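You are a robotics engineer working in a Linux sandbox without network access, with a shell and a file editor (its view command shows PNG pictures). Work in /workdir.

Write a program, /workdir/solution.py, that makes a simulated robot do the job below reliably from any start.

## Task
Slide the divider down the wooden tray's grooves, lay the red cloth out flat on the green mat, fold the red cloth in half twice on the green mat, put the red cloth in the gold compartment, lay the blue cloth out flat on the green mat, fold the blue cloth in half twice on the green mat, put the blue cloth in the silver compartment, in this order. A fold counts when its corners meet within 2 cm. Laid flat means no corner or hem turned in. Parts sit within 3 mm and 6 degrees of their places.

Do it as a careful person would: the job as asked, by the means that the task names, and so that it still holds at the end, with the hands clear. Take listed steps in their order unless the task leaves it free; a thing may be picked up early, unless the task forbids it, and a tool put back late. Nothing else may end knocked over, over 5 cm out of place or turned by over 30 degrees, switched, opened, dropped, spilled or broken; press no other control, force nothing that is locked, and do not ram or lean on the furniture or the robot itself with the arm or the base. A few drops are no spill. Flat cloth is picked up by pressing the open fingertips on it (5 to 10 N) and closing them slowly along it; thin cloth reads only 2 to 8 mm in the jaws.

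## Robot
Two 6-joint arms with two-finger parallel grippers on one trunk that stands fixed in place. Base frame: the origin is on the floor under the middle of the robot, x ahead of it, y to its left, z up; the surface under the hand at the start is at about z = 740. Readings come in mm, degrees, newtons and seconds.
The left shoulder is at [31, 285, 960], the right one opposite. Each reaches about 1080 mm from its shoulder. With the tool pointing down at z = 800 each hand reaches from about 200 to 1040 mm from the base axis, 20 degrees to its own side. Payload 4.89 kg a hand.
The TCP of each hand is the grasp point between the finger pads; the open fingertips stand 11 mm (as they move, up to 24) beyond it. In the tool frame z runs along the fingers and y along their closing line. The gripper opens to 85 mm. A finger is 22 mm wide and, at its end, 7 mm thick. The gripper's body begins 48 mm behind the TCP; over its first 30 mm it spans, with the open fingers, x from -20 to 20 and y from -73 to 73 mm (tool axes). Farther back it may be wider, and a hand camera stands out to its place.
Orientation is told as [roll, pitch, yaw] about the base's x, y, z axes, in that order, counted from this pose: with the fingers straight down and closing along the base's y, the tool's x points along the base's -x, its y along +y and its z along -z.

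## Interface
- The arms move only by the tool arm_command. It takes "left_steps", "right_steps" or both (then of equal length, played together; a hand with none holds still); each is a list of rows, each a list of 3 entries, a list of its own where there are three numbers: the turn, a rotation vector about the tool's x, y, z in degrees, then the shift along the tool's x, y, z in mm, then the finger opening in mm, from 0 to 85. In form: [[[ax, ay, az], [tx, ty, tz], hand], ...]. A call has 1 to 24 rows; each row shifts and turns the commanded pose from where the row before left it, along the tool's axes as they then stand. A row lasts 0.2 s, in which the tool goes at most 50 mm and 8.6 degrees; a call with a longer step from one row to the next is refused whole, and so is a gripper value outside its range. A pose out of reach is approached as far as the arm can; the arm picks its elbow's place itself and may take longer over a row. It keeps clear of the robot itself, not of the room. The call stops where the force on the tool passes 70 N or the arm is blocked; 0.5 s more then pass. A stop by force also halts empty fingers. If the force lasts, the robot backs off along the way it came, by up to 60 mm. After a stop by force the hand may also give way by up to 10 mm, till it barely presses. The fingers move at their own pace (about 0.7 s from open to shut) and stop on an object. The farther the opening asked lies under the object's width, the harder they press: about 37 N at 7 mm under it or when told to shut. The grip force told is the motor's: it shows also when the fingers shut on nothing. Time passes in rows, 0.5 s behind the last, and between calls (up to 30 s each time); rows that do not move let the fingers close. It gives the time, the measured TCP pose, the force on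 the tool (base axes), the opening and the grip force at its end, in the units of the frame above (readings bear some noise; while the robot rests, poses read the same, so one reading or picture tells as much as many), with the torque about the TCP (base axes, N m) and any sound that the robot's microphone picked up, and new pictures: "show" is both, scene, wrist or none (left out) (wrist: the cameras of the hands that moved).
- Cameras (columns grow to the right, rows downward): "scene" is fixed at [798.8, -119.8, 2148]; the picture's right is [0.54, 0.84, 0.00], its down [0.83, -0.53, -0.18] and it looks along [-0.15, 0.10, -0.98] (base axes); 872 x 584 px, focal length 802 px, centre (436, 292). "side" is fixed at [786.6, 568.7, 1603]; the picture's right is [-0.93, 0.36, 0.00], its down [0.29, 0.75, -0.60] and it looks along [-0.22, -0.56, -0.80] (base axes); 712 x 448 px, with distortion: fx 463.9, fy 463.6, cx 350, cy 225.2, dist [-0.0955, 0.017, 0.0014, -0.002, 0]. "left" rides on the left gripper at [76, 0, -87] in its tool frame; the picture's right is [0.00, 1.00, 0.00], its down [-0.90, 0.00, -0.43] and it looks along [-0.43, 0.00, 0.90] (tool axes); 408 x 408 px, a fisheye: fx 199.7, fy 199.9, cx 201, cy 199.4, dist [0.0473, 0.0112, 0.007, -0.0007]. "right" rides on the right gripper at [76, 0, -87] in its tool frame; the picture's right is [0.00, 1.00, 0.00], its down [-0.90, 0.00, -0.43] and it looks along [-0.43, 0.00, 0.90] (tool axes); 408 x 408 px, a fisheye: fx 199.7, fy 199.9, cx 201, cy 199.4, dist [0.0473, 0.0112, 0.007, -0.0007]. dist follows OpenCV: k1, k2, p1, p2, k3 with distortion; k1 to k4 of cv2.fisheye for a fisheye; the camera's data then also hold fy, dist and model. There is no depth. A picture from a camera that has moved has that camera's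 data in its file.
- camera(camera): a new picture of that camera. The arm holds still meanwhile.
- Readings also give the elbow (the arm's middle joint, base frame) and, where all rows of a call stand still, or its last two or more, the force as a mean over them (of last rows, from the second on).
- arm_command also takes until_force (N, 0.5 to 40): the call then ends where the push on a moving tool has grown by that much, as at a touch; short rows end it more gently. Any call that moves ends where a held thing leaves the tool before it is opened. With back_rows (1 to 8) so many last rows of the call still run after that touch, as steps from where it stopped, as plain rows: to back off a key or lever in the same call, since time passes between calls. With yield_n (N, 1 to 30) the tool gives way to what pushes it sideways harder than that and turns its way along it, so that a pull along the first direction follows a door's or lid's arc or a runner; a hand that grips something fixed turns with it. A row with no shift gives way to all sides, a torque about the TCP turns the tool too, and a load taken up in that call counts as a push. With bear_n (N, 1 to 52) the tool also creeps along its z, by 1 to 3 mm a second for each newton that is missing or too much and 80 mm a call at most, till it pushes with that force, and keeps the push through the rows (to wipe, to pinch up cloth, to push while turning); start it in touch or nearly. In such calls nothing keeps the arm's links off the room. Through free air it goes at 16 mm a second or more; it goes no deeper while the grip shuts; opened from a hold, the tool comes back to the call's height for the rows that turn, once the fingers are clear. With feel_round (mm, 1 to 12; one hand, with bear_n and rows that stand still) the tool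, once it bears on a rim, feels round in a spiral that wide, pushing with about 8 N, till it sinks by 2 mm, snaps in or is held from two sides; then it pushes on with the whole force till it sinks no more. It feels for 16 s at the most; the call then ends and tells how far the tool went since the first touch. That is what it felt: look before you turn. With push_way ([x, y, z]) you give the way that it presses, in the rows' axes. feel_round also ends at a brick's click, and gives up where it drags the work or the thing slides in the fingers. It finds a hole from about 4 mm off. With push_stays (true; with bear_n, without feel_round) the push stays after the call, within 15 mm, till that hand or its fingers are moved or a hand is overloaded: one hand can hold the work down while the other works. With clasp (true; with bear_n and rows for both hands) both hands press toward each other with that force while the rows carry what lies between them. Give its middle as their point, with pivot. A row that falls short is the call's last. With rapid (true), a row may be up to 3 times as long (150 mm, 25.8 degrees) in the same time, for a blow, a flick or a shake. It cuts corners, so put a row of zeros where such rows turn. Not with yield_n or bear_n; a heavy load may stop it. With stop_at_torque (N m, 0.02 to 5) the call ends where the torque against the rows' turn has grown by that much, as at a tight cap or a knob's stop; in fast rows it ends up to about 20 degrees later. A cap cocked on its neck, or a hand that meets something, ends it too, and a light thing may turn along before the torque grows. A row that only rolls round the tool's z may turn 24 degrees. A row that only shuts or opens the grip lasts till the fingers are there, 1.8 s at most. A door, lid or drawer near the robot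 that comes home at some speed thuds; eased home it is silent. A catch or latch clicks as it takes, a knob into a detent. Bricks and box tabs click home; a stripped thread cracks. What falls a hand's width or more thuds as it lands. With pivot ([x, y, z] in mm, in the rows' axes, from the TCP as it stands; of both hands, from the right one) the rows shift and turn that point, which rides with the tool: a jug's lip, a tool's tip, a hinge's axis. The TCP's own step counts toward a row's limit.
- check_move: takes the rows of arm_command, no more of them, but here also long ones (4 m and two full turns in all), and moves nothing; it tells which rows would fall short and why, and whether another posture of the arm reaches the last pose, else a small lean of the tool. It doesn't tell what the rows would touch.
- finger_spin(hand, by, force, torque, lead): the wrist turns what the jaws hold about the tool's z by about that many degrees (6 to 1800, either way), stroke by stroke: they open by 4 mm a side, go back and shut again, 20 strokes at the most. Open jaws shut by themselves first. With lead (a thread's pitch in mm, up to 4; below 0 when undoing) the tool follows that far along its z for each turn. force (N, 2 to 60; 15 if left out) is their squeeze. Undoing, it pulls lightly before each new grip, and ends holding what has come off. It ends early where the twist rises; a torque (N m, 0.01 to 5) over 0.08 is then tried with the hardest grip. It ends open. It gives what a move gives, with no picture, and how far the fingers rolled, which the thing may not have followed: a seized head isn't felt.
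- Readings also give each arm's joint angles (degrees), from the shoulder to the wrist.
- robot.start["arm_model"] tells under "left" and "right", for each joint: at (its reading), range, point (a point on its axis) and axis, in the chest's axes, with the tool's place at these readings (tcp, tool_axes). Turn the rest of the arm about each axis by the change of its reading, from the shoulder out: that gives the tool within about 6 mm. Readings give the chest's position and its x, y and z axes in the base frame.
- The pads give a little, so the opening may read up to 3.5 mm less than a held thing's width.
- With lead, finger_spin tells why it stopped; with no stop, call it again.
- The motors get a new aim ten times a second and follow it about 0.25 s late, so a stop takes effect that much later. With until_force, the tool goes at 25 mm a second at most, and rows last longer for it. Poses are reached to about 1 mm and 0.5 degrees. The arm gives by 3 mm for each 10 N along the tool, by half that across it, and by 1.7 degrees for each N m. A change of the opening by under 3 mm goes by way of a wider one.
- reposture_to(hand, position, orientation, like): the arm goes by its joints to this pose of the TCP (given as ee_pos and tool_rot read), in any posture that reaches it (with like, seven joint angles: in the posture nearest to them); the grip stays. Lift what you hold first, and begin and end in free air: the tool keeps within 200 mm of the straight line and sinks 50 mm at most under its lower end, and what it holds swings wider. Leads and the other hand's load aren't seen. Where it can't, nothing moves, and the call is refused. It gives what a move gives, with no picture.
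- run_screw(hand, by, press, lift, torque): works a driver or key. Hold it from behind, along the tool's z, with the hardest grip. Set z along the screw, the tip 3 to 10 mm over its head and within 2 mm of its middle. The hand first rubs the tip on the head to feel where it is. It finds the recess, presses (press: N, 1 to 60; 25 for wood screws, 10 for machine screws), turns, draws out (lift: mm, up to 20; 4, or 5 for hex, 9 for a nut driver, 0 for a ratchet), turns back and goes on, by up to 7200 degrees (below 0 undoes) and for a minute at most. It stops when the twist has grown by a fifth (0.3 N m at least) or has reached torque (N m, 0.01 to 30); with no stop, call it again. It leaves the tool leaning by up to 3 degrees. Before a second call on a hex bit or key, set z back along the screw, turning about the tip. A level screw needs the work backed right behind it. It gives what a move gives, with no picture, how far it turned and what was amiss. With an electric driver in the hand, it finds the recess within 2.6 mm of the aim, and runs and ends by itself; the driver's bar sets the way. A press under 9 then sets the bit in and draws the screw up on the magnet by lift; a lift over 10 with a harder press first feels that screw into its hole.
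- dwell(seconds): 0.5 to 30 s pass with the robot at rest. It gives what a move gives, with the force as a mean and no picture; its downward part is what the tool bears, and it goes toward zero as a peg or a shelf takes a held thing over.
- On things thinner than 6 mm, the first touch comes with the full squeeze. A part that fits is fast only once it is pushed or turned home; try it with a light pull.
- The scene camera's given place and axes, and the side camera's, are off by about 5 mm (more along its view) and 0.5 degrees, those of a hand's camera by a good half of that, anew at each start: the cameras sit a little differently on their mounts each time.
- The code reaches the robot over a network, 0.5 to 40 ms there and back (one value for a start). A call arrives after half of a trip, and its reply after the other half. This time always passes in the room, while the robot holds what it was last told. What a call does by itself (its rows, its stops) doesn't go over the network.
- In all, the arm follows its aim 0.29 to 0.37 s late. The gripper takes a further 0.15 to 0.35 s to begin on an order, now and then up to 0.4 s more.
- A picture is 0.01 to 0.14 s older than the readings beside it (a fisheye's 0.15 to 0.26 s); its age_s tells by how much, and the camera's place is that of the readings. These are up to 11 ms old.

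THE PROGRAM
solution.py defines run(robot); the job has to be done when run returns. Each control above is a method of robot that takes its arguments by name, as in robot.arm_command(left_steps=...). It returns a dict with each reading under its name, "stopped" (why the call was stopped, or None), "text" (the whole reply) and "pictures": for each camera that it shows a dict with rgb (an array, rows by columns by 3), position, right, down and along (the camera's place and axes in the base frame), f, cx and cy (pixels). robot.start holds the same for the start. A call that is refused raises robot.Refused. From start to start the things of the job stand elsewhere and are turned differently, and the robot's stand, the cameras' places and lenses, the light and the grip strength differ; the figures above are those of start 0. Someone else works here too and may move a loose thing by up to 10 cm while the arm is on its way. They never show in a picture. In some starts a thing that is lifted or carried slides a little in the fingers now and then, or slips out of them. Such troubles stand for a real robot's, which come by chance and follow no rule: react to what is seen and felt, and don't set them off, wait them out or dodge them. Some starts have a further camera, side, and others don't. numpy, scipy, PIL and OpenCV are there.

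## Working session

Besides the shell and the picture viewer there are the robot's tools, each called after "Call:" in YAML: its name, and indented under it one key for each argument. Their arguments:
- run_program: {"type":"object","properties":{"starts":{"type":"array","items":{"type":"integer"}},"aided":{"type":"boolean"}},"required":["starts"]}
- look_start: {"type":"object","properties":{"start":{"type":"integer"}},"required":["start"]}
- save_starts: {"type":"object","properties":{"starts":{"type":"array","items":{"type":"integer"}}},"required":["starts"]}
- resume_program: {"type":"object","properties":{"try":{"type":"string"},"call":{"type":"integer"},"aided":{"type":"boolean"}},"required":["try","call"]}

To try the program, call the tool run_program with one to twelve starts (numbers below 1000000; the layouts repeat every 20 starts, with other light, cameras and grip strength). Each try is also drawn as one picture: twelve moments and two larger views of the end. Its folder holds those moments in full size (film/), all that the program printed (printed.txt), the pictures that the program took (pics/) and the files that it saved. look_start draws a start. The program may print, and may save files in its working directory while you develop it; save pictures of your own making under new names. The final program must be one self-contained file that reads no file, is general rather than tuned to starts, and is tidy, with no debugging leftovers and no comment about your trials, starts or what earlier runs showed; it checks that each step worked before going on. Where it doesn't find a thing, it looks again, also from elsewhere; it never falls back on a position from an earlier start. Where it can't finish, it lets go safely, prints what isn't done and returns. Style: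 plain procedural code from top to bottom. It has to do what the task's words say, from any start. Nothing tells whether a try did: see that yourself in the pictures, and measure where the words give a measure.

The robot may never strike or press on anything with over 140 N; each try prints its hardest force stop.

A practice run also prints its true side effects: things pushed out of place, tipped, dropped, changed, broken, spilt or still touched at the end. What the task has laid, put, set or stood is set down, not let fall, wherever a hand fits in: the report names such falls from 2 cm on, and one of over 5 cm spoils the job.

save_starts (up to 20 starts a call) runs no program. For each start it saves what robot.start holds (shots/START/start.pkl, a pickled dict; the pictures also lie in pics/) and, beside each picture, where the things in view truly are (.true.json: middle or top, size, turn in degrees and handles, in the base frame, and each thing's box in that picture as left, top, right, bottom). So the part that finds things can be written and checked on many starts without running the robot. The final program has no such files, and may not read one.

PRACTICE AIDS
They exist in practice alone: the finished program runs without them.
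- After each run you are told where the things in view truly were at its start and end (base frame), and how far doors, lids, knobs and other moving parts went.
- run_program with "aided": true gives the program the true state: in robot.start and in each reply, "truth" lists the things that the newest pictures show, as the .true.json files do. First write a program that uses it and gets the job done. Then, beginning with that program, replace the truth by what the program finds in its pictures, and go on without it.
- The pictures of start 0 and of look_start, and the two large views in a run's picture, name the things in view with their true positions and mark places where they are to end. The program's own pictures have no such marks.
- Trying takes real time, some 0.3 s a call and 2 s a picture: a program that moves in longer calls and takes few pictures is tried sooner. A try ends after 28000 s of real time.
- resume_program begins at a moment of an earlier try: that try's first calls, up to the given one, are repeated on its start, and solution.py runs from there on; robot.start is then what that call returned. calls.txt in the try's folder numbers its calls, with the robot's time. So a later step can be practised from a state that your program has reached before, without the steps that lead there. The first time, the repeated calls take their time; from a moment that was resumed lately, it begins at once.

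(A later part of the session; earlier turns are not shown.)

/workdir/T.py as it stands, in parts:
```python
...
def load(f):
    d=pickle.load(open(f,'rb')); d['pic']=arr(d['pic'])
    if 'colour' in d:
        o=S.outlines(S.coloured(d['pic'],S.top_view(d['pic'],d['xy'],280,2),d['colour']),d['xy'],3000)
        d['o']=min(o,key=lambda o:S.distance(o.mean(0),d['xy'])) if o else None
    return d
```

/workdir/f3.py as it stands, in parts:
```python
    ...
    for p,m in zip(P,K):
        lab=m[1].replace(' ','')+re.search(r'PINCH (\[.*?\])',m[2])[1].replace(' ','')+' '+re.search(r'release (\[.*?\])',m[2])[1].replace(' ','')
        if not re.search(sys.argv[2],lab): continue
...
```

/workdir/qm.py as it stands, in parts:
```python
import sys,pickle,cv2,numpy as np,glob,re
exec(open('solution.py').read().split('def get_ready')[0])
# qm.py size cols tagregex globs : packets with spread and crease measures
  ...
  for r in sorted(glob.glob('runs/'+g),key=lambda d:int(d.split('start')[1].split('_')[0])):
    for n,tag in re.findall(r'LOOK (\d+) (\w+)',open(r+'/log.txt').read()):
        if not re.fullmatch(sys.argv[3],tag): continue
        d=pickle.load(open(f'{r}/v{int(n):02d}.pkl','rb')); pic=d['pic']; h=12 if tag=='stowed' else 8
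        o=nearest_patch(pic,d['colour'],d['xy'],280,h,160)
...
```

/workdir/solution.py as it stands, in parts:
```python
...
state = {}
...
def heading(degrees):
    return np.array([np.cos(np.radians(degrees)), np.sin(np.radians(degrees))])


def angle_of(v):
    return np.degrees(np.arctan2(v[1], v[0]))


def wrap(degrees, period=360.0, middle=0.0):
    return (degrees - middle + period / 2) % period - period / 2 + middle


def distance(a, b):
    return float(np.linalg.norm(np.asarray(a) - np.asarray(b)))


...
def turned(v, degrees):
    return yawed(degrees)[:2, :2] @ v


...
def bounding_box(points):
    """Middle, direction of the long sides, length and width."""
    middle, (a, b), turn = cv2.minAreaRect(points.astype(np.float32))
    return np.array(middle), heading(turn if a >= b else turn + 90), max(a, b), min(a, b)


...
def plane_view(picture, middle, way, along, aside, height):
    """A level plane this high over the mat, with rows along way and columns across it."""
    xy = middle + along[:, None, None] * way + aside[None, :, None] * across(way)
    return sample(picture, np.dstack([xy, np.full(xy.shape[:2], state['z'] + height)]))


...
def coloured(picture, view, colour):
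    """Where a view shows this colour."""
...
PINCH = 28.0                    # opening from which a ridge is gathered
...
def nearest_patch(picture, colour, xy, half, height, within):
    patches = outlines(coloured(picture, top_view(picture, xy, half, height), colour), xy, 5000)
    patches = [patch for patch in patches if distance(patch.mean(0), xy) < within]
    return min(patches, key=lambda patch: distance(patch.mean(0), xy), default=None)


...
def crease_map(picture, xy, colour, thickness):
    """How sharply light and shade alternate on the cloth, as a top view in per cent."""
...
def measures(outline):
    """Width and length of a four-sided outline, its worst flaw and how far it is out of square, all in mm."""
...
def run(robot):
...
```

View /workdir/pics/a.png

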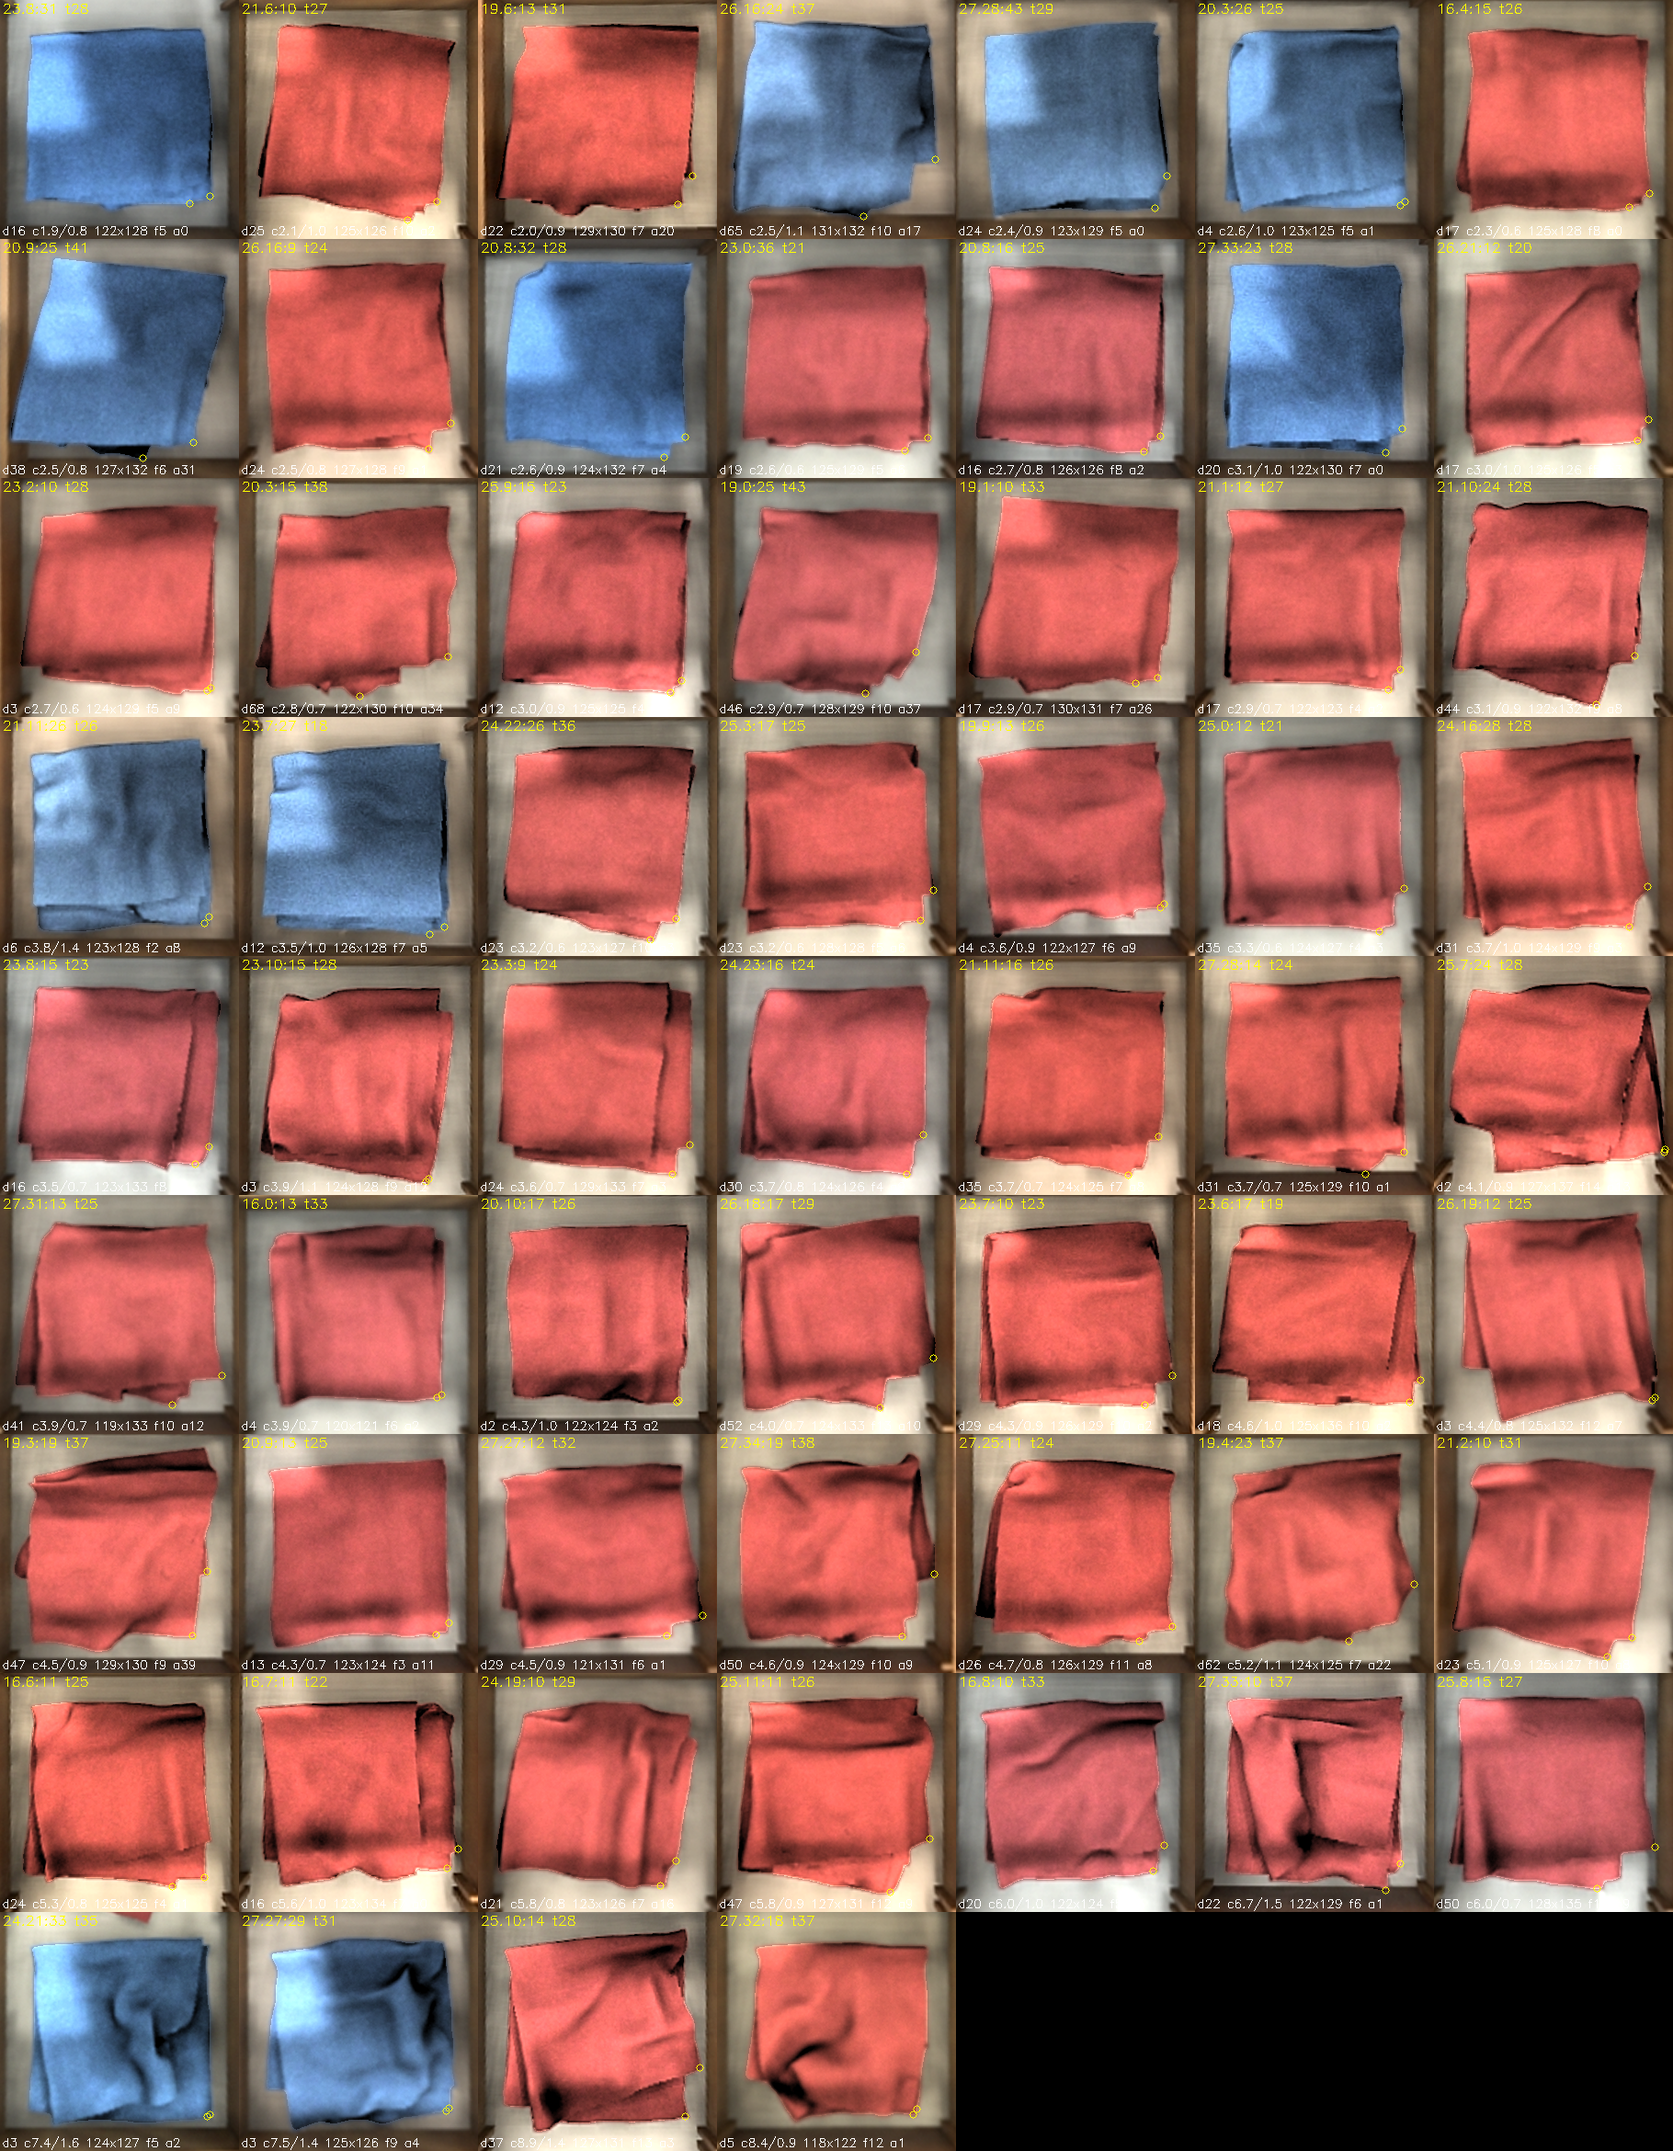

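```bash
cd /workdir; cat > qd.py <<'EOF'
import sys,pickle,cv2,numpy as np,glob,re
exec(open('solution.py').read().split('def get_ready')[0])
state['z']=741.0
def log(*a): pass
def meas(r,n,h):
    d=pickle.load(open(f'{r}/v{int(n):02d}.pkl','rb')); pic=d['pic']
    o=nearest_patch(pic,d['colour'],d['xy'],280,h,160)
    if o is None: return None
    w,l,fl,ask=measures(o); m,way=bounding_box(o)[:2]; th=wrap(angle_of(way),90)
    p=[o[np.argmax(o@heading(th+a))] for a in (15,75)]
    q=[o[np.argmax(o@heading(th-a))] for a in (15,75)]
    return distance(*p),turned(p[0]-p[1],-th),distance(*q),w,l,fl,ask
for g in sys.argv[1:]:
  for r in sorted(glob.glob('runs/'+g),key=lambda d:(d[:8],int(d.split('start')[1].split('_')[0]))):
    txt=open(r+'/log.txt').read(); T=re.findall(r'LOOK (\d+) (\w+)',txt)
    for i,(n,tag) in enumerate(T):
        if tag=='stowed' and T[i-1][1]=='again':
            a,b=meas(r,T[i-1][0],8),meas(r,n,12)
            if a is None or b is None or a[4]>136 or a[5]>11: continue
            seg=txt[txt.index('LOOK %s '%T[i-1][0]):txt.index('LOOK %s '%n)]
            f=lambda a:'d%2.0f (%3.0f,%3.0f) e%2.0f %.0fx%.0f f%2.0f a%2.0f'%(a[0],*a[1],*a[2:])
            print('%-12s'%(r[6:8]+'.'+r.split('start')[1]+':'+n),f(a),' -> ',f(b),' '.join(re.findall(r'VARIANT (.*)',seg)+re.findall(r'PINCH (\[.*?\])',seg)))
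EOF
python3 qd.py '01[6-9]_*' '02[0-7]_*'; python3 qm.py 230 8 'again' '02[5-7]_*'
```

```text
16.0:13      d31 ( 25,-18) e 3 124x133 f 8 a 5  ->  d 4 (  2, -3) e 5 120x121 f 6 a 2 opening3 28 tilt3 3 last 12 path plumb [2.5, 2.5]
16.3:11      d19 (  8,-18) e12 127x134 f 5 a 0  ->  d 2 (  1, -1) e31 120x138 f10 a 9 opening3 34 tilt3 3 last 12 path plumb [1.8, 2.3]
16.4:15      d25 ( 13,-22) e21 127x128 f 7 a 0  ->  d17 ( 10,-14) e21 125x128 f 8 a 0 opening3 28 tilt3 3 last 5.5 path rim [3.2, 6.6]
16.6:11      d 4 (  2, -3) e16 126x129 f 6 a 5  ->  d24 (  8,-22) e 7 125x125 f 4 a 1 opening3 34 tilt3 3 last 5.5 path rim [2.8, 2.8]
16.8:10      d26 ( 24,-10) e16 122x131 f 6 a 3  ->  d20 ( 18, -8) e22 122x124 f 5 a 3 opening3 34 tilt3 3 last 12 path rim [2.8, 2.5]
19.0:25      d 6 (  4, -4) e10 121x131 f 3 a 2  ->  d46 ( 34,-31) e 4 128x129 f10 a37 opening3 28 path plumb [1.9, 2.5]
19.3:19      d19 ( 14,-13) e 1 125x130 f 5 a 0  ->  d47 ( 44,-15) e45 129x130 f 9 a39 opening3 34 path plumb [8.6, 2.3]
19.4:23      d22 ( 17,-13) e 4 121x131 f10 a10  ->  d62 ( 36,-51) e15 124x125 f 7 a22 opening3 34 path plumb [2.3, 2.7]
19.9:13      d 9 (  7, -5) e 3 124x128 f 2 a 8  ->  d 4 (  3, -3) e 3 122x127 f 6 a 9 opening3 34 path rim [2.7, 2.4]
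20.3:15      d13 ( 11, -6) e 2 123x130 f 3 a 3  ->  d68 ( 34,-59) e20 122x130 f10 a34 opening3 28 path rim [7.5, 2.2]
20.3:26      d 6 (  3, -5) e21 126x131 f 8 a 7  ->  d 4 (  2, -3) e16 123x125 f 5 a 1 opening3 28 path rim [2.8, 1.8]
20.8:16      d 5 (  3, -4) e 3 123x127 f 2 a 3  ->  d16 ( 12,-11) e 3 126x126 f 8 a 2 opening3 28 path rim [3.0, 8.1]
20.8:32      d 5 (  3, -4) e 5 125x134 f 8 a 9  ->  d21 ( 15,-14) e 6 124x132 f 7 a 4 opening3 28 path rim [2.7, 2.6]
20.9:13      d 3 (  2, -2) e 3 124x128 f 3 a11  ->  d13 (  8, -9) e 4 123x124 f 3 a11 opening3 28 path rim [3.2, 2.6]
20.9:25      d11 (  5, -9) e 4 127x132 f 3 a 5  ->  d38 ( 16,-34) e 2 127x132 f 6 a31 opening3 28 path rim [2.2, 2.7]
20.10:17     d 3 (  2, -2) e 3 123x127 f 2 a 4  ->  d 2 (  1, -1) e 4 122x124 f 3 a 2 opening3 28 path rim [3.2, 2.4]
21.1:12      d11 (  9, -5) e15 123x128 f 3 a 6  ->  d17 ( 15, -8) e 9 122x123 f 4 a 2 opening3 40 [7.6, 2.6]
21.2:10      d22 ( 19,-11) e23 127x134 f 7 a10  ->  d23 ( 16,-16) e 3 125x127 f10 a 8 opening3 40 [7.5, 3.4]
21.6:10      d23 ( 18,-15) e 3 126x127 f 5 a 1  ->  d25 ( 16,-19) e 2 125x126 f10 a 2 opening3 32 [2.6, 7.5]
21.11:16     d19 ( 10,-16) e 9 125x128 f 5 a 3  ->  d35 ( 29,-19) e12 124x125 f 7 a 8 opening3 32 [2.9, 2.6]
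21.11:26     d 5 (  3, -4) e12 124x130 f 3 a 2  ->  d 6 (  5, -3) e 5 123x128 f 2 a 8 opening3 32 [3.0, 2.2]
23.0:36      d10 (  6, -7) e 3 126x128 f 2 a 9  ->  d19 (  9,-17) e 2 125x129 f 5 a 6 opening3 34 [2.9, 2.3]
23.2:10      d29 ( 26,-11) e 4 126x128 f 4 a 8  ->  d 3 (  2, -2) e20 124x129 f 5 a 9 opening3 34 [2.7, 3.8]
23.3:9       d16 ( 13, -9) e13 125x135 f 6 a 3  ->  d24 ( 21,-11) e19 129x133 f 7 a 3 opening3 34 [2.2, 2.9]
23.6:17      d 3 (  2, -2) e 3 126x130 f 3 a 4  ->  d18 ( 16, -8) e35 125x136 f10 a 2 opening3 34 [3.5, 2.1]
23.7:10      d 3 (  2, -2) e 3 124x127 f 2 a 2  ->  d29 ( 21,-20) e15 126x129 f10 a 2 opening3 34 [4.1, 2.2]
23.7:27      d 4 (  3, -2) e 4 128x130 f 4 a 4  ->  d12 (  6,-10) e18 126x128 f 7 a 5 opening3 34 [2.9, 5.7]
23.8:15      d 9 (  7, -6) e 2 123x131 f 4 a 3  ->  d16 ( 13, -9) e18 123x133 f 8 a 9 opening3 34 [2.8, 3.2]
23.8:31      d22 ( 20,-10) e13 128x132 f 7 a 1  ->  d16 (  5,-15) e 2 122x128 f 5 a 0 opening3 34 [3.6, 2.6]
23.10:15     d 4 (  3, -3) e20 123x132 f 7 a10  ->  d 3 (  2, -2) e15 124x128 f 9 a12 opening3 34 [2.5, 6.3]
24.16:28     d25 ( 21,-15) e20 124x131 f 8 a 3  ->  d31 ( 28,-15) e21 124x129 f 9 a 3 opening3 34 [2.4, 1.9]
24.19:10     d 4 (  3, -3) e 3 126x129 f 6 a 4  ->  d21 ( 20, -7) e 5 123x126 f 7 a16 opening3 34 [6.7, 4.0]
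24.21:13     d25 ( 19,-16) e 3 123x133 f 7 a 3  ->  d69 ( 40,-57) e48 134x141 f20 a35 opening3 34 [8.9, 1.9]
24.21:33     d 4 (  3, -3) e22 125x132 f 9 a 1  ->  d 3 (  2, -2) e22 124x127 f 5 a 2 opening3 34 [2.5, 2.5]
24.22:26     d27 ( 14,-23) e 6 126x128 f 8 a 4  ->  d23 ( 17,-16) e 8 123x127 f10 a 3 opening3 34 [2.8, 2.8]
24.23:16     d 3 (  2, -2) e15 123x131 f 7 a 3  ->  d30 ( 29, -9) e12 124x126 f 4 a 9 opening3 34 [2.9, 2.9]
25.0:12      d26 ( 21,-15) e17 125x129 f 6 a 3  ->  d35 ( 30,-18) e 5 124x127 f 4 a 3 opening3 34 [2.3, 2.1]
25.7:24      d26 ( 16,-21) e 4 128x129 f 6 a 2  ->  d 2 (  2, -1) e56 127x137 f14 a13 opening3 34 [3.2, 2.0]
25.8:15      d42 ( 25,-33) e22 130x134 f11 a 1  ->  d50 ( 30,-40) e18 128x135 f12 a 9 opening3 34 [2.9, 2.3]
25.9:15      d11 ( 10, -4) e 3 121x129 f 4 a 9  ->  d12 (  9, -7) e 4 125x125 f 4 a 7 opening3 34 [2.4, 2.4]
25.10:14     d 2 (  1, -1) e 3 125x127 f 2 a 3  ->  d37 ( 34,-13) e31 127x131 f13 a 3 opening3 34 [8.5, 2.4]
25.11:11     d18 ( 14,-11) e 3 123x133 f 5 a 2  ->  d47 ( 39,-26) e 3 127x131 f12 a 9 opening3 34 [2.1, 2.4]
26.17:20     d26 ( 23,-11) e 3 122x131 f 9 a 2  ->  d56 ( 45,-34) e27 117x147 f14 a 3 [2.4, 2.2]
26.21:12     d 4 (  3, -3) e 2 126x128 f 2 a 7  ->  d17 ( 15, -9) e19 125x126 f 5 a 3 [3.3, 2.9]
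27.25:11     d18 (  7,-17) e19 125x130 f 9 a 4  ->  d26 ( 10,-23) e20 126x129 f11 a 8 [2.4, 2.4]
27.27:12     d 4 (  3, -2) e19 128x129 f 4 a 4  ->  d29 ( 12,-26) e35 121x131 f 6 a 1 [2.9, 1.8]
27.27:29     d 4 (  3, -3) e 3 127x129 f 2 a 8  ->  d 3 (  2, -2) e36 125x126 f 9 a 4 [3.2, 2.5]
27.28:14     d27 ( 11,-25) e 2 127x127 f 5 a 1  ->  d31 ( 15,-27) e 2 125x129 f10 a 1 [2.6, 2.2]
27.28:43     d28 ( 26,-11) e 3 128x131 f 6 a 3  ->  d24 ( 22,-10) e 2 123x129 f 5 a 0 [2.9, 2.9]
27.31:13     d23 ( 16,-17) e21 129x129 f10 a10  ->  d41 ( 21,-35) e19 119x133 f10 a12 [2.8, 3.0]
27.32:18     d12 (  6,-11) e 3 123x127 f 3 a 0  ->  d 5 (  4, -3) e46 118x122 f12 a 1 [2.8, 2.5]
27.32:45     d36 ( 30,-20) e 4 127x130 f 9 a 5  ->  d61 ( 32,-52) e 8 127x127 f16 a28 [1.9, 2.3]
27.33:10     d29 ( 19,-22) e17 128x131 f11 a 2  ->  d22 ( 20,-11) e 4 122x129 f 6 a 1 [2.8, 2.3]
27.33:23     d12 (  9, -7) e 3 125x130 f 3 a 1  ->  d20 ( 17,-11) e 2 122x130 f 7 a 0 [2.7, 2.4]
27.34:19     d 4 (  3, -3) e 5 122x129 f 3 a 1  ->  d50 ( 42,-26) e 6 124x129 f10 a 9 [3.2, 2.6]
```

View /workdir/pics/a.png

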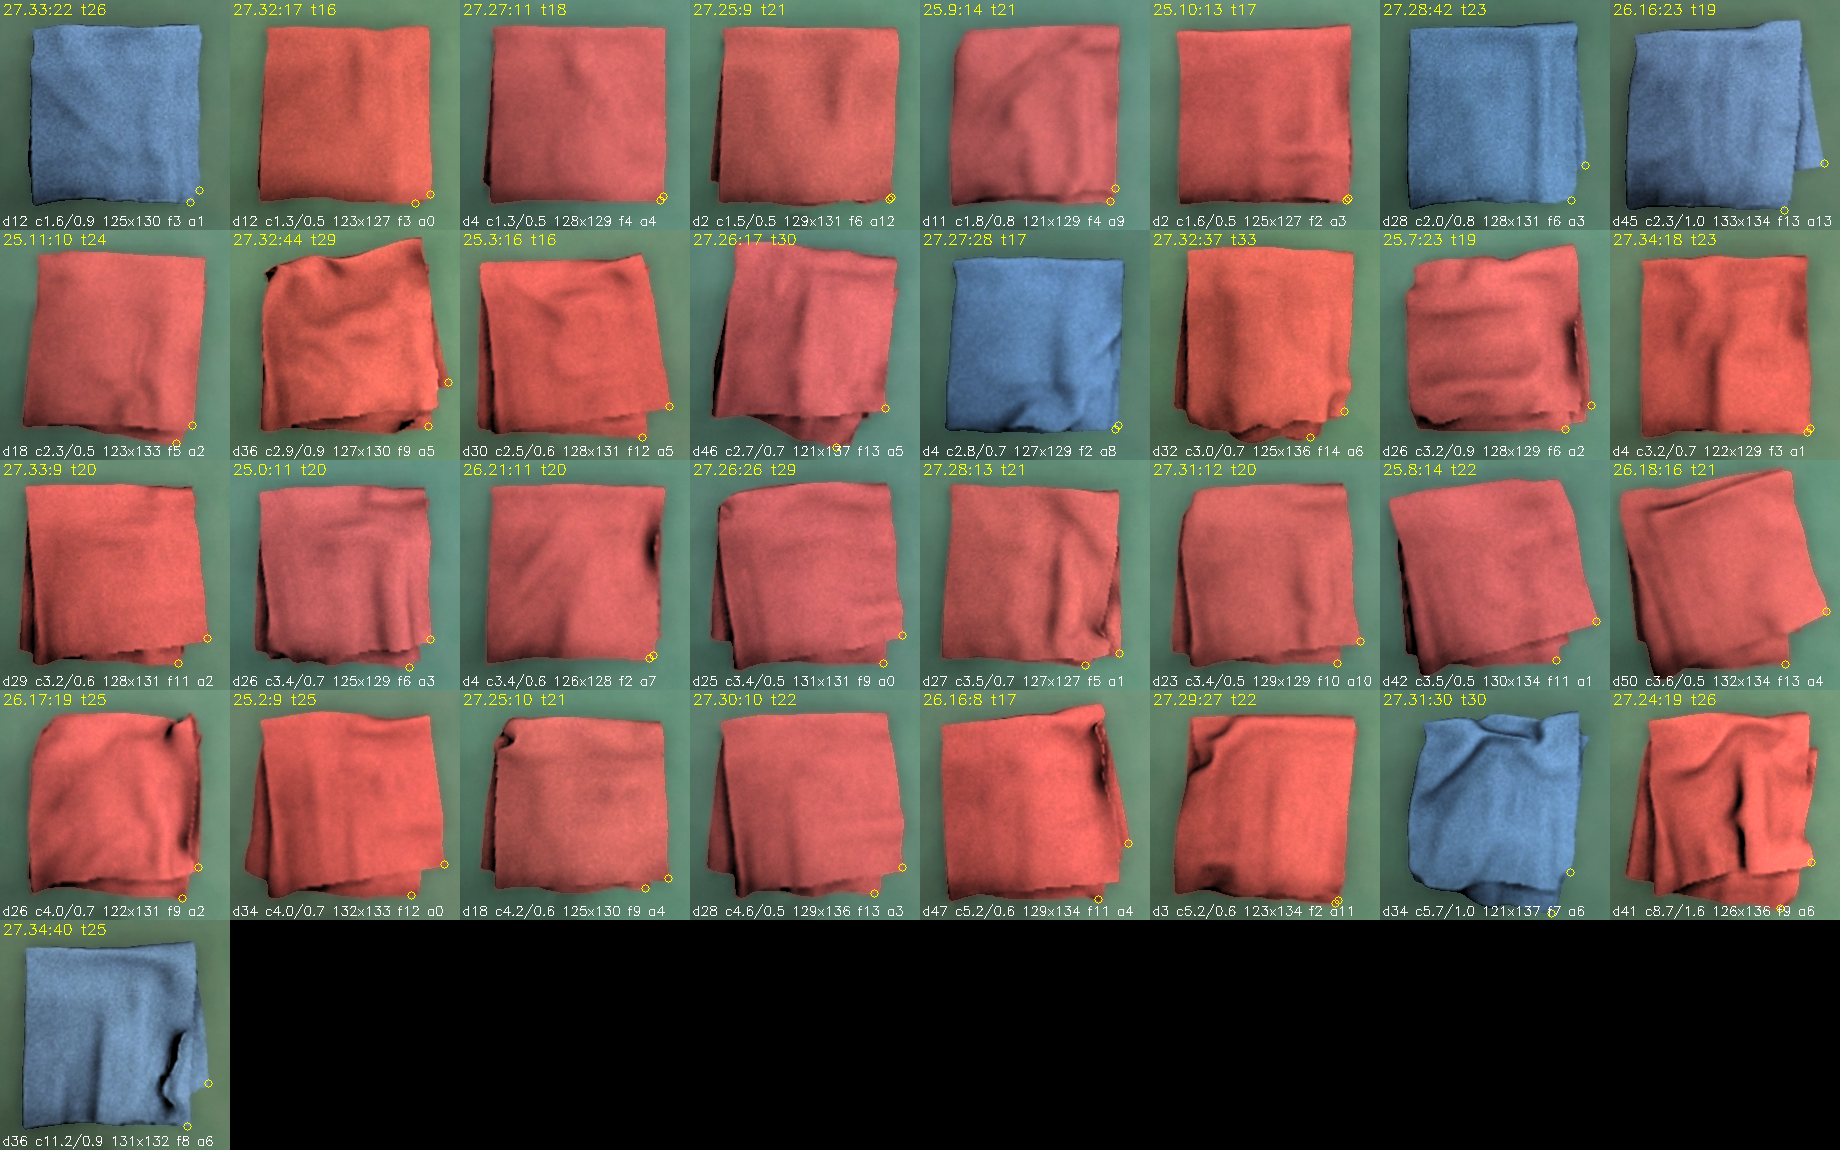

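```bash
cd /workdir; cat > qe.py <<'EOF'
import sys,pickle,cv2,numpy as np,glob,re
exec(open('solution.py').read().split('def get_ready')[0])
state['z']=741.0
def log(*a): pass
def meas(r,n,h):
    d=pickle.load(open(f'{r}/v{int(n):02d}.pkl','rb')); pic=d['pic']
    o=nearest_patch(pic,d['colour'],d['xy'],280,h,160)
    if o is None: return None
    w,l,fl,ask=measures(o); m,way=bounding_box(o)[:2]; th=wrap(angle_of(way),90)
    p=[o[np.argmax(o@heading(th+a))] for a in (15,75)]
    cm=crease_map(pic,d['xy'],d['colour'],h); c=(m-d['xy']+280).astype(int); cr=cm[c[0]-45:c[0]+46,c[1]-45:c[1]+46]
    return distance(*p),w,l,fl,ask,cr.max()-np.percentile(cr,10),d['truth']['top_z']-741 if d['truth'] else 0
for g in sys.argv[1:]:
  out=[]
  for r in sorted(glob.glob('runs/'+g),key=lambda d:(d[:8],int(d.split('start')[1].split('_')[0]))):
    txt=open(r+'/log.txt').read(); T=re.findall(r'LOOK (\d+) (\w+)',txt)
    for i,(n,tag) in enumerate(T):
        if tag=='again' and T[i-1][1]!='again':
            a=meas(r,n,8)
            if a is None: continue
            j=i-2 if T[i-1][1]=='after' else i-1
            seg=txt[txt.index('LOOK %s '%T[j][0]):txt.index('LOOK %s '%n)]
            ok=a[0]<20 and a[2]<134 and a[3]<10.5 and a[4]<14
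            out.append((''.join(re.findall(r'VARIANT (.*)',seg)).replace(' ',''),'%-9s'%(r[6:8]+'.'+r.split('start')[1]+':'+n),'OK' if ok else '--','d%2.0f %.0fx%.0f f%2.0f a%2.0f c%.1f t%.0f'%a,''.join(re.findall(r'(?:PINCH|REGRIP) (\[.*?\])',seg)).replace(' ','')))
  for o in sorted(out): print(*o[1:],o[0])
  print(g,sum(o[2]=='OK' for o in out),len(out))
EOF
python3 qe.py '016_*' '019_*' '020_*' '021_*' '023_*' '024_*' '025_*' '026_*' '027_*' | cut -c1-130; for v in 020 023; do awk '/^def fold_again/,/^def compartment/' src/b_cloth_$v.py; done
```

```text
16.7:10   -- d 4 125x137 f 3 a 0 c2.0 t18 [1.7,2.3] opening234lean30inset3last12
16.9:9    -- d58 132x138 f19 a12 c5.3 t30 [1.6,2.6] opening234lean30inset3last5.5
16.8:9    -- d26 122x131 f 6 a 3 c3.2 t20 [6.3,2.5] opening242lean20inset0last12
16.6:23   -- d65 143x151 f31 a60 c3.6 t38 [8.8,1.7] opening242lean20inset3last12
16.8:20   -- d 6 129x140 f 7 a 7 c1.8 t17 [2.1,2.1] opening242lean20inset3last5.5
16.4:14   -- d25 127x128 f 7 a 0 c1.9 t22 [2.5,2.2] opening242lean30inset0last12
16.6:10   OK d 4 126x129 f 6 a 5 c2.3 t26 [3.1,2.1] opening242lean30inset0last12
16.0:12   -- d31 124x133 f 8 a 5 c1.2 t30 [2.5,2.4] opening242lean30inset3last5.5
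16.3:10   OK d19 127x134 f 5 a 0 c1.5 t17 [2.0,2.2] opening242lean30inset3last5.5
016_* 2 9
19.1:9    -- d48 129x139 f14 a18 c4.9 t30 [1.7,2.9] opening236inset0
19.9:12   OK d 9 124x128 f 2 a 8 c1.0 t17 [2.9,2.5] opening236inset0
19.0:15   -- d109 145x149 f30 a84 c2.6 t37 [1.8,1.2] opening242inset-2
19.10:12  -- d38 122x134 f12 a17 c2.5 t26 [6.9,1.9] opening242inset-2
19.11:14  -- d68 123x127 f13 a19 c6.1 t48 [1.7,2.4] opening242inset-2
19.2:20   -- d67 132x139 f19 a17 c1.8 t35 [10.1,2.3] opening242inset-2
19.3:18   OK d19 125x130 f 5 a 0 c1.2 t21 [2.2,1.9] opening242inset-2
19.4:22   -- d22 121x131 f10 a10 c2.4 t34 [1.1,2.5] opening242inset-2
19.6:12   -- d37 123x140 f12 a11 c1.9 t30 [1.7,2.1] opening242inset-2
19.0:24   OK d 6 121x131 f 3 a 2 c6.5 t41 [5.2,2.4] opening242inset0
19.8:12   -- d85 130x142 f21 a42 c8.3 t42 [1.4,1.6] opening242inset0
019_* 3 11
20.2:28   -- d49 131x136 f12 a19 c2.0 t28 [1.4,2.3] opening236inset1
20.7:12   -- d48 131x138 f13 a12 c2.8 t32 [1.7,2.2] opening236inset1
20.8:15   OK d 5 123x127 f 2 a 3 c1.2 t17 [2.5,2.4] opening236inset1
20.10:16  OK d 3 123x127 f 2 a 4 c2.2 t17 [2.4,2.5] opening236inset3
20.10:36  -- d62 131x139 f16 a18 c3.6 t32 [1.5,2.1] opening236inset3
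20.2:15   -- d54 129x140 f13 a17 c3.2 t30 [1.9,2.6] opening236inset3
20.5:27   -- d126 147x157 f39 a101 c2.8 t46 [1.6,1.5] opening236inset3
20.9:24   OK d11 127x132 f 3 a 5 c1.5 t21 [1.8,2.1] opening236inset3
20.7:22   -- d24 128x134 f11 a11 c1.5 t30 [1.7,2.3] opening242inset1
20.7:37   -- d78 129x135 f11 a29 c3.7 t28 [1.4,2.4] opening242inset1
20.8:31   OK d 5 125x134 f 8 a 9 c2.8 t25 [2.2,1.7] opening242inset1
20.11:11  -- d45 132x135 f11 a23 c2.9 t30 [9.2,2.4] opening242inset3
20.3:14   OK d13 123x130 f 3 a 3 c1.1 t23 [2.9,2.4] opening242inset3
20.3:25   OK d 6 126x131 f 8 a 7 c1.8 t21 [2.3,1.5] opening242inset3
20.6:11   -- d34 128x132 f 9 a 0 c1.3 t22 [1.9,1.9] opening242inset3
20.9:12   OK d 3 124x128 f 3 a11 c1.0 t18 [2.5,2.3] opening242inset3
020_* 7 16
21.10:10  -- d34 123x128 f13 a 1 c2.7 t25 [2.4,2.1] opening246inset16lift0
21.5:10   -- d43 121x139 f11 a 3 c5.2 t27 [2.4,2.3] opening246inset16lift0
21.11:15  OK d19 125x128 f 5 a 3 c2.1 t23 [3.2,2.6] opening246inset24lift0
21.3:14   -- d47 134x143 f20 a24 c1.6 t25 [7.9,2.5] opening246inset24lift0
21.6:9    -- d23 126x127 f 5 a 1 c1.1 t23 [7.6,1.8] opening246inset24lift0
21.10:23  -- d35 121x138 f 8 a 6 c2.5 t21 [2.3][2.5] opening246inset24lift25
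21.1:23   -- d40 121x140 f10 a 1 c3.7 t29 [2.3][2.7] opening246inset24lift25
21.1:31   -- d91 118x162 f19 a19 c3.1 t33 [2.2][8.4] opening246inset24lift25
21.6:20   -- d59 127x140 f13 a28 c3.2 t30 [2.0][8.7] opening246inset24lift25
21.11:25  OK d 5 124x130 f 3 a 2 c3.7 t22 [2.9][7.1] opening264inset16lift25
21.2:21   -- d 5 133x133 f13 a 4 c0.9 t19 [7.7][3.4] opening264inset16lift25
21.1:11   OK d11 123x128 f 3 a 6 c1.8 t17 [3.2,2.8] opening264inset24lift0
21.7:9    -- d29 126x132 f11 a 2 c2.6 t20 [2.3,2.7] opening264inset24lift0
21.2:9    -- d22 127x134 f 7 a10 c7.5 t28 [3.4][3.2] opening264inset24lift25
21.5:22   -- d50 126x141 f11 a12 c3.8 t23 [2.2][9.3] opening264inset24lift25
021_* 3 15
23.10:14  OK d 4 123x132 f 7 a10 c2.2 t23 [2.3,1.4] drag45
23.5:8    -- d71 132x132 f17 a 6 c2.2 t31 [8.6,1.8] drag45
23.6:16   OK d 3 126x130 f 3 a 4 c1.2 t23 [3.0,1.9] drag45
23.6:34   -- d70 132x136 f20 a19 c2.6 t27 [1.8,2.1] drag45
23.8:30   -- d22 128x132 f 7 a 1 c1.8 t18 [2.8,2.3] drag45
23.9:13   -- d94 146x162 f32 a96 c2.7 t34 [1.8,1.6] drag45
23.0:10   -- d69 129x135 f19 a17 c2.0 t32 [2.0,1.9] drag70
23.0:35   OK d10 126x128 f 2 a 9 c0.7 t18 [2.8,2.0] drag70
23.1:9    -- d70 134x143 f23 a30 c3.4 t32 [2.0,2.2] drag70
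23.2:9    -- d29 126x128 f 4 a 8 c1.8 t22 [3.0,4.0] drag70
23.3:29   -- d85 136x144 f21 a36 c2.6 t26 [1.8,7.9] drag70
23.3:38   -- d46 134x135 f14 a16 c1.4 t30 [2.0,1.9] drag70
23.3:8    -- d16 125x135 f 6 a 3 c2.1 t19 [2.6,2.1] drag70
23.4:25   -- d33 129x131 f11 a15 c3.1 t30 [2.2,2.5] drag70
23.7:26   OK d 4 128x130 f 4 a 4 c0.6 t16 [2.8,2.0] drag70
23.7:9    OK d 3 124x127 f 2 a 2 c0.6 t13 [2.3,2.2] drag70
23.8:14   OK d 9 123x131 f 4 a 3 c2.2 t22 [2.9,2.3] drag70
023_* 6 17
24.13:17  -- d25 128x134 f10 a 5 c3.3 t26 [1.9,2.4] 
24.14:25  -- d 2 129x131 f11 a 3 c3.0 t30 [2.5,1.6] 
24.15:13  -- d49 128x132 f13 a 2 c3.1 t24 [1.8,1.7] 
24.16:27  -- d25 124x131 f 8 a 3 c1.8 t26 [2.5,2.1] 
24.17:9   -- d31 128x134 f12 a10 c2.4 t24 [1.6,2.4] 
24.18:17  -- d40 129x133 f13 a 4 c2.3 t22 [1.1,2.3] 
24.19:9   OK d 4 126x129 f 6 a 4 c4.8 t23 [2.5,1.5] 
24.20:12  -- d42 127x127 f12 a 5 c5.6 t39 [1.9,1.5] 
24.21:12  -- d25 123x133 f 7 a 3 c1.6 t24 [2.3,2.7] 
24.21:32  OK d 4 125x132 f 9 a 1 c4.5 t31 [2.3,1.9] 
24.22:25  -- d27 126x128 f 8 a 4 c1.2 t23 [2.9,2.4] 
24.23:15  OK d 3 123x131 f 7 a 3 c4.8 t21 [2.4,2.0] 
24.23:27  -- d83 139x141 f18 a42 c2.0 t31 [7.7,1.6] 
024_* 3 13
25.11:10  OK d18 123x133 f 5 a 2 c1.8 t24 [2.4,6.8][2.2,5.8] kind['hop',52,42]
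25.7:23   -- d26 128x129 f 6 a 2 c2.4 t19 [2.2,2.3][2.8,2.3] kind['hop',52,42]
25.8:14   -- d42 130x134 f11 a 1 c2.9 t22 [2.2,2.1][2.9,2.1] kind['hop',52,42]
25.2:9    -- d34 132x133 f12 a 0 c3.4 t25 [2.4,2.9] kind['over',56,42]
25.0:11   -- d26 125x129 f 6 a 3 c2.7 t20 [2.5,2.3] kind['over',72,42]
25.3:16   -- d30 128x131 f12 a 5 c1.9 t16 [2.4,1.8] kind['over',72,42]
25.9:14   OK d11 121x129 f 4 a 9 c1.0 t21 [2.5,2.2] kind['over',72,42]
25.4:11   -- d61 129x139 f16 a14 c6.8 t39 [2.3,2.7][2.3,2.3] kind['slide',48,50]
25.6:9    -- d71 136x137 f16 a22 c4.8 t21 [3.3,1.8][7.9,1.8] kind['slide',48,50]
25.10:13  OK d 2 125x127 f 2 a 3 c1.1 t17 [2.5,2.5][2.8,2.5] kind['slide',58,50]
025_* 3 10
26.12:9   -- d71 121x146 f18 a17 c3.6 t25 [8.4,2.1][2.9,2.1] kind['hop',70,42]
26.15:22  -- d64 137x137 f18 a28 c3.7 t23 [2.5,2.2][8.9,2.2][8.3,2.2] kind['hop',70,42]
26.16:23  -- d45 133x134 f13 a13 c1.3 t19 [2.1,2.3][2.0,2.3] kind['hop',70,42]
26.16:8   -- d47 129x134 f11 a 4 c4.5 t17 [2.1,1.9][2.6,1.9] kind['hop',70,42]
26.18:16  -- d50 132x134 f13 a 4 c3.2 t21 [2.6,1.6][2.9,1.6] kind['hop',70,42]
26.19:11  -- d21 126x141 f 7 a 7 c4.0 t20 [1.8,1.9][2.8,1.9] kind['hop',70,42]
26.20:8   -- d63 136x137 f20 a17 c4.0 t19 [2.0,2.5][2.7,2.0] kind['hop',70,42]
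26.21:11  OK d 4 126x128 f 2 a 7 c2.8 t20 [3.2,1.8] kind['over',78,36]
26.23:13  -- d109 141x149 f35 a83 c4.9 t51 [1.2,1.5] kind['over',78,36]
26.13:10  -- d71 127x137 f21 a16 c2.8 t30 [1.9,1.5] kind['over',86,42]
26.17:19  -- d26 122x131 f 9 a 2 c3.2 t25 [1.9,1.6] kind['over',86,42]
026_* 1 11
27.24:10  -- d25 126x141 f12 a 1 c4.4 t19 [1.8,1.6] kind[72,42,4.5]release[14,14,6]
27.26:17  -- d46 121x137 f13 a 5 c2.0 t30 [8.5,2.8] kind[72,42,4.5]release[14,14,6]
27.31:12  -- d23 129x129 f10 a10 c2.9 t20 [2.4,1.8] kind[72,42,4.5]release[14,14,6]
27.34:32  -- d55 128x139 f15 a 0 c10.5 t31 [1.9,1.9] kind[72,42,4.5]release[14,14,6]
27.28:42  -- d28 128x131 f 6 a 3 c1.3 t23 [2.8,2.7] kind[72,42,4.5]release[20,26,18]
27.29:27  -- d 3 123x134 f 2 a11 c4.6 t22 [2.4,2.2] kind[72,42,4.5]release[20,26,18]
27.30:10  -- d28 129x136 f13 a 3 c4.1 t22 [3.0,2.5] kind[72,42,4.5]release[20,26,18]
27.34:40  -- d36 131x132 f 8 a 6 c10.3 t25 [2.4,2.5] kind[72,42,4.5]release[20,26,18]
27.32:44  -- d36 127x130 f 9 a 5 c1.9 t29 [2.4,1.8] kind[72,42,7]release[14,14,6]
27.26:26  -- d25 131x131 f 9 a 0 c2.9 t29 [2.2,2.0] kind[72,42,7]release[20,26,18]
27.28:13  -- d27 127x127 f 5 a 1 c2.9 t21 [2.5,2.5] kind[72,42,7]release[20,26,18]
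27.29:8   -- d61 121x144 f16 a 8 c4.3 t30 [2.4,2.8] kind[72,42,7]release[20,26,18]
27.31:30  -- d34 121x137 f 7 a 6 c4.7 t30 [2.6,2.2] kind[72,42,7]release[20,26,18]
27.33:22  OK d12 125x130 f 3 a 1 c0.8 t26 [2.7,2.0] kind[72,42,7]release[20,26,18]
27.24:19  -- d41 126x136 f 9 a 6 c7.0 t26 [7.6,1.6] kind[79,38,7]release[14,14,6]
27.29:18  -- d68 130x139 f17 a14 c2.9 t31 [1.7,2.4] kind[79,38,7]release[14,14,6]
27.32:17  OK d12 123x127 f 3 a 0 c0.8 t16 [2.1,2.6] kind[79,38,7]release[14,14,6]
27.32:37  -- d32 125x136 f14 a 6 c2.4 t33 [1.7,1.8] kind[79,38,7]release[14,14,6]
27.34:18  OK d 4 122x129 f 3 a 1 c2.4 t23 [2.1,2.4] kind[79,38,7]release[14,14,6]
27.35:18  -- d98 142x152 f36 a72 c6.3 t40 [1.6,1.6] kind[79,38,7]release[14,14,6]
27.25:9   OK d 2 129x131 f 6 a12 c1.0 t21 [2.0,2.3] kind[79,38,7]release[20,26,18]
27.27:11  OK d 4 128x129 f 4 a 4 c0.9 t18 [2.5,2.5] kind[79,38,7]release[20,26,18]
27.27:28  OK d 4 127x129 f 2 a 8 c2.1 t17 [2.5,2.0] kind[79,38,7]release[20,26,18]
27.33:9   -- d29 128x131 f11 a 2 c2.6 t20 [2.4,2.1] kind[79,38,7]release[20,26,18]
027_* 6 24
def fold_again(outline):
    """Halves the strip. The left hand leans, so that its fingertips bear on the margin of the lower layer."""
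    opening = variant('opening2', 42, 36)
    a, b = cross_line(outline, heading(45))
    along = unit(a - b)
    middle = (a + b) / 2
    a, b = (np.mean([edge_ahead(outline, middle + across(along) * side * opening / 2, way) for side in (-1, 1)], 0)
            for way in (along, -along))
    lean = 30
    inset = variant('inset', 1, 3)
    spots, _ = side_by_side(a - along * (inset + HALF_FINGER * np.cos(np.radians(lean))), b + along * 13, (lean, 6))
    log('EDGE', a, along)  #dbg
    if not pinch(spots, opening):
        return iron_out(HANDS, opening)
    fold(spots, opening, 0)


def compartment(side):
def fold_again(outline):
    """Halves the strip. It is dragged by its crease during the pinch, so that the mat can't hold the lower layer back."""
    opening = 42
    a, b = cross_line(outline, heading(45))
    along = unit(a - b)
    spots, _ = side_by_side(a - along * 16, b + along * 14, (6, 19))
    if not pinch(spots, opening, drag=-along * variant('drag', 45, 70)):
        return iron_out(HANDS, opening)
    save(snap('left'), 'pinched')  #dbg
    fold(spots, opening, 0, state['mat'])


def compartment(side):
```

```bash
cd /workdir; cat > qz.py <<'EOF'
import sys,pickle,cv2,numpy as np,glob,re
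exec(open('solution.py').read().split('def get_ready')[0])
# qz.py size cols run.start:n ... : edge-enhanced packets
size,cols=int(sys.argv[1]),int(sys.argv[2]); ims=[]; half=78
state['z']=741.0
def log(*a): pass
for a in sys.argv[3:]:
    r,s,n=re.split('[.:]',a); d=pickle.load(open(f'runs/0{r}_start{s}/v{int(n):02d}.pkl','rb')); pic=d['pic']; h=12 if d['tag']=='stowed' else 8
    o=nearest_patch(pic,d['colour'],d['xy'],280,h,160); m=bounding_box(o)[0]
    sx=np.linspace(-half,half,size); im=plane_view(pic,m,heading(0),sx,sx,h)
    ms=coloured(pic,im,d['colour']).astype(np.float32); g=np.log(im.sum(2)+10); e=cv2.erode(ms,np.ones((7,7)))
    lo=gaussian_filter(g*e,12)/(gaussian_filter(e,12)+1e-6)
    v=np.where(ms>0,np.clip(150+(gaussian_filter(g,1)-lo)*700,0,255),60).astype(np.uint8); im=np.dstack([v,v,np.where(ms>0,v,20)]).astype(np.uint8).copy()
    cv2.putText(im,a,(2,14),0,0.5,(0,255,255),1); ims.append(im)
while len(ims)%cols: ims.append(np.zeros((size,size,3),np.uint8))
cv2.imwrite('pics/a.png',np.vstack([np.hstack(ims[i:i+cols]) for i in range(0,len(ims),cols)]))
EOF
python3 qz.py 440 4 23.0:36 20.8:16 20.8:32 26.21:12 27.33:23 20.9:13 25.9:15 23.7:27 23.7:10 16.6:11 24.23:16 27.27:12
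```

```text
(no output)
```

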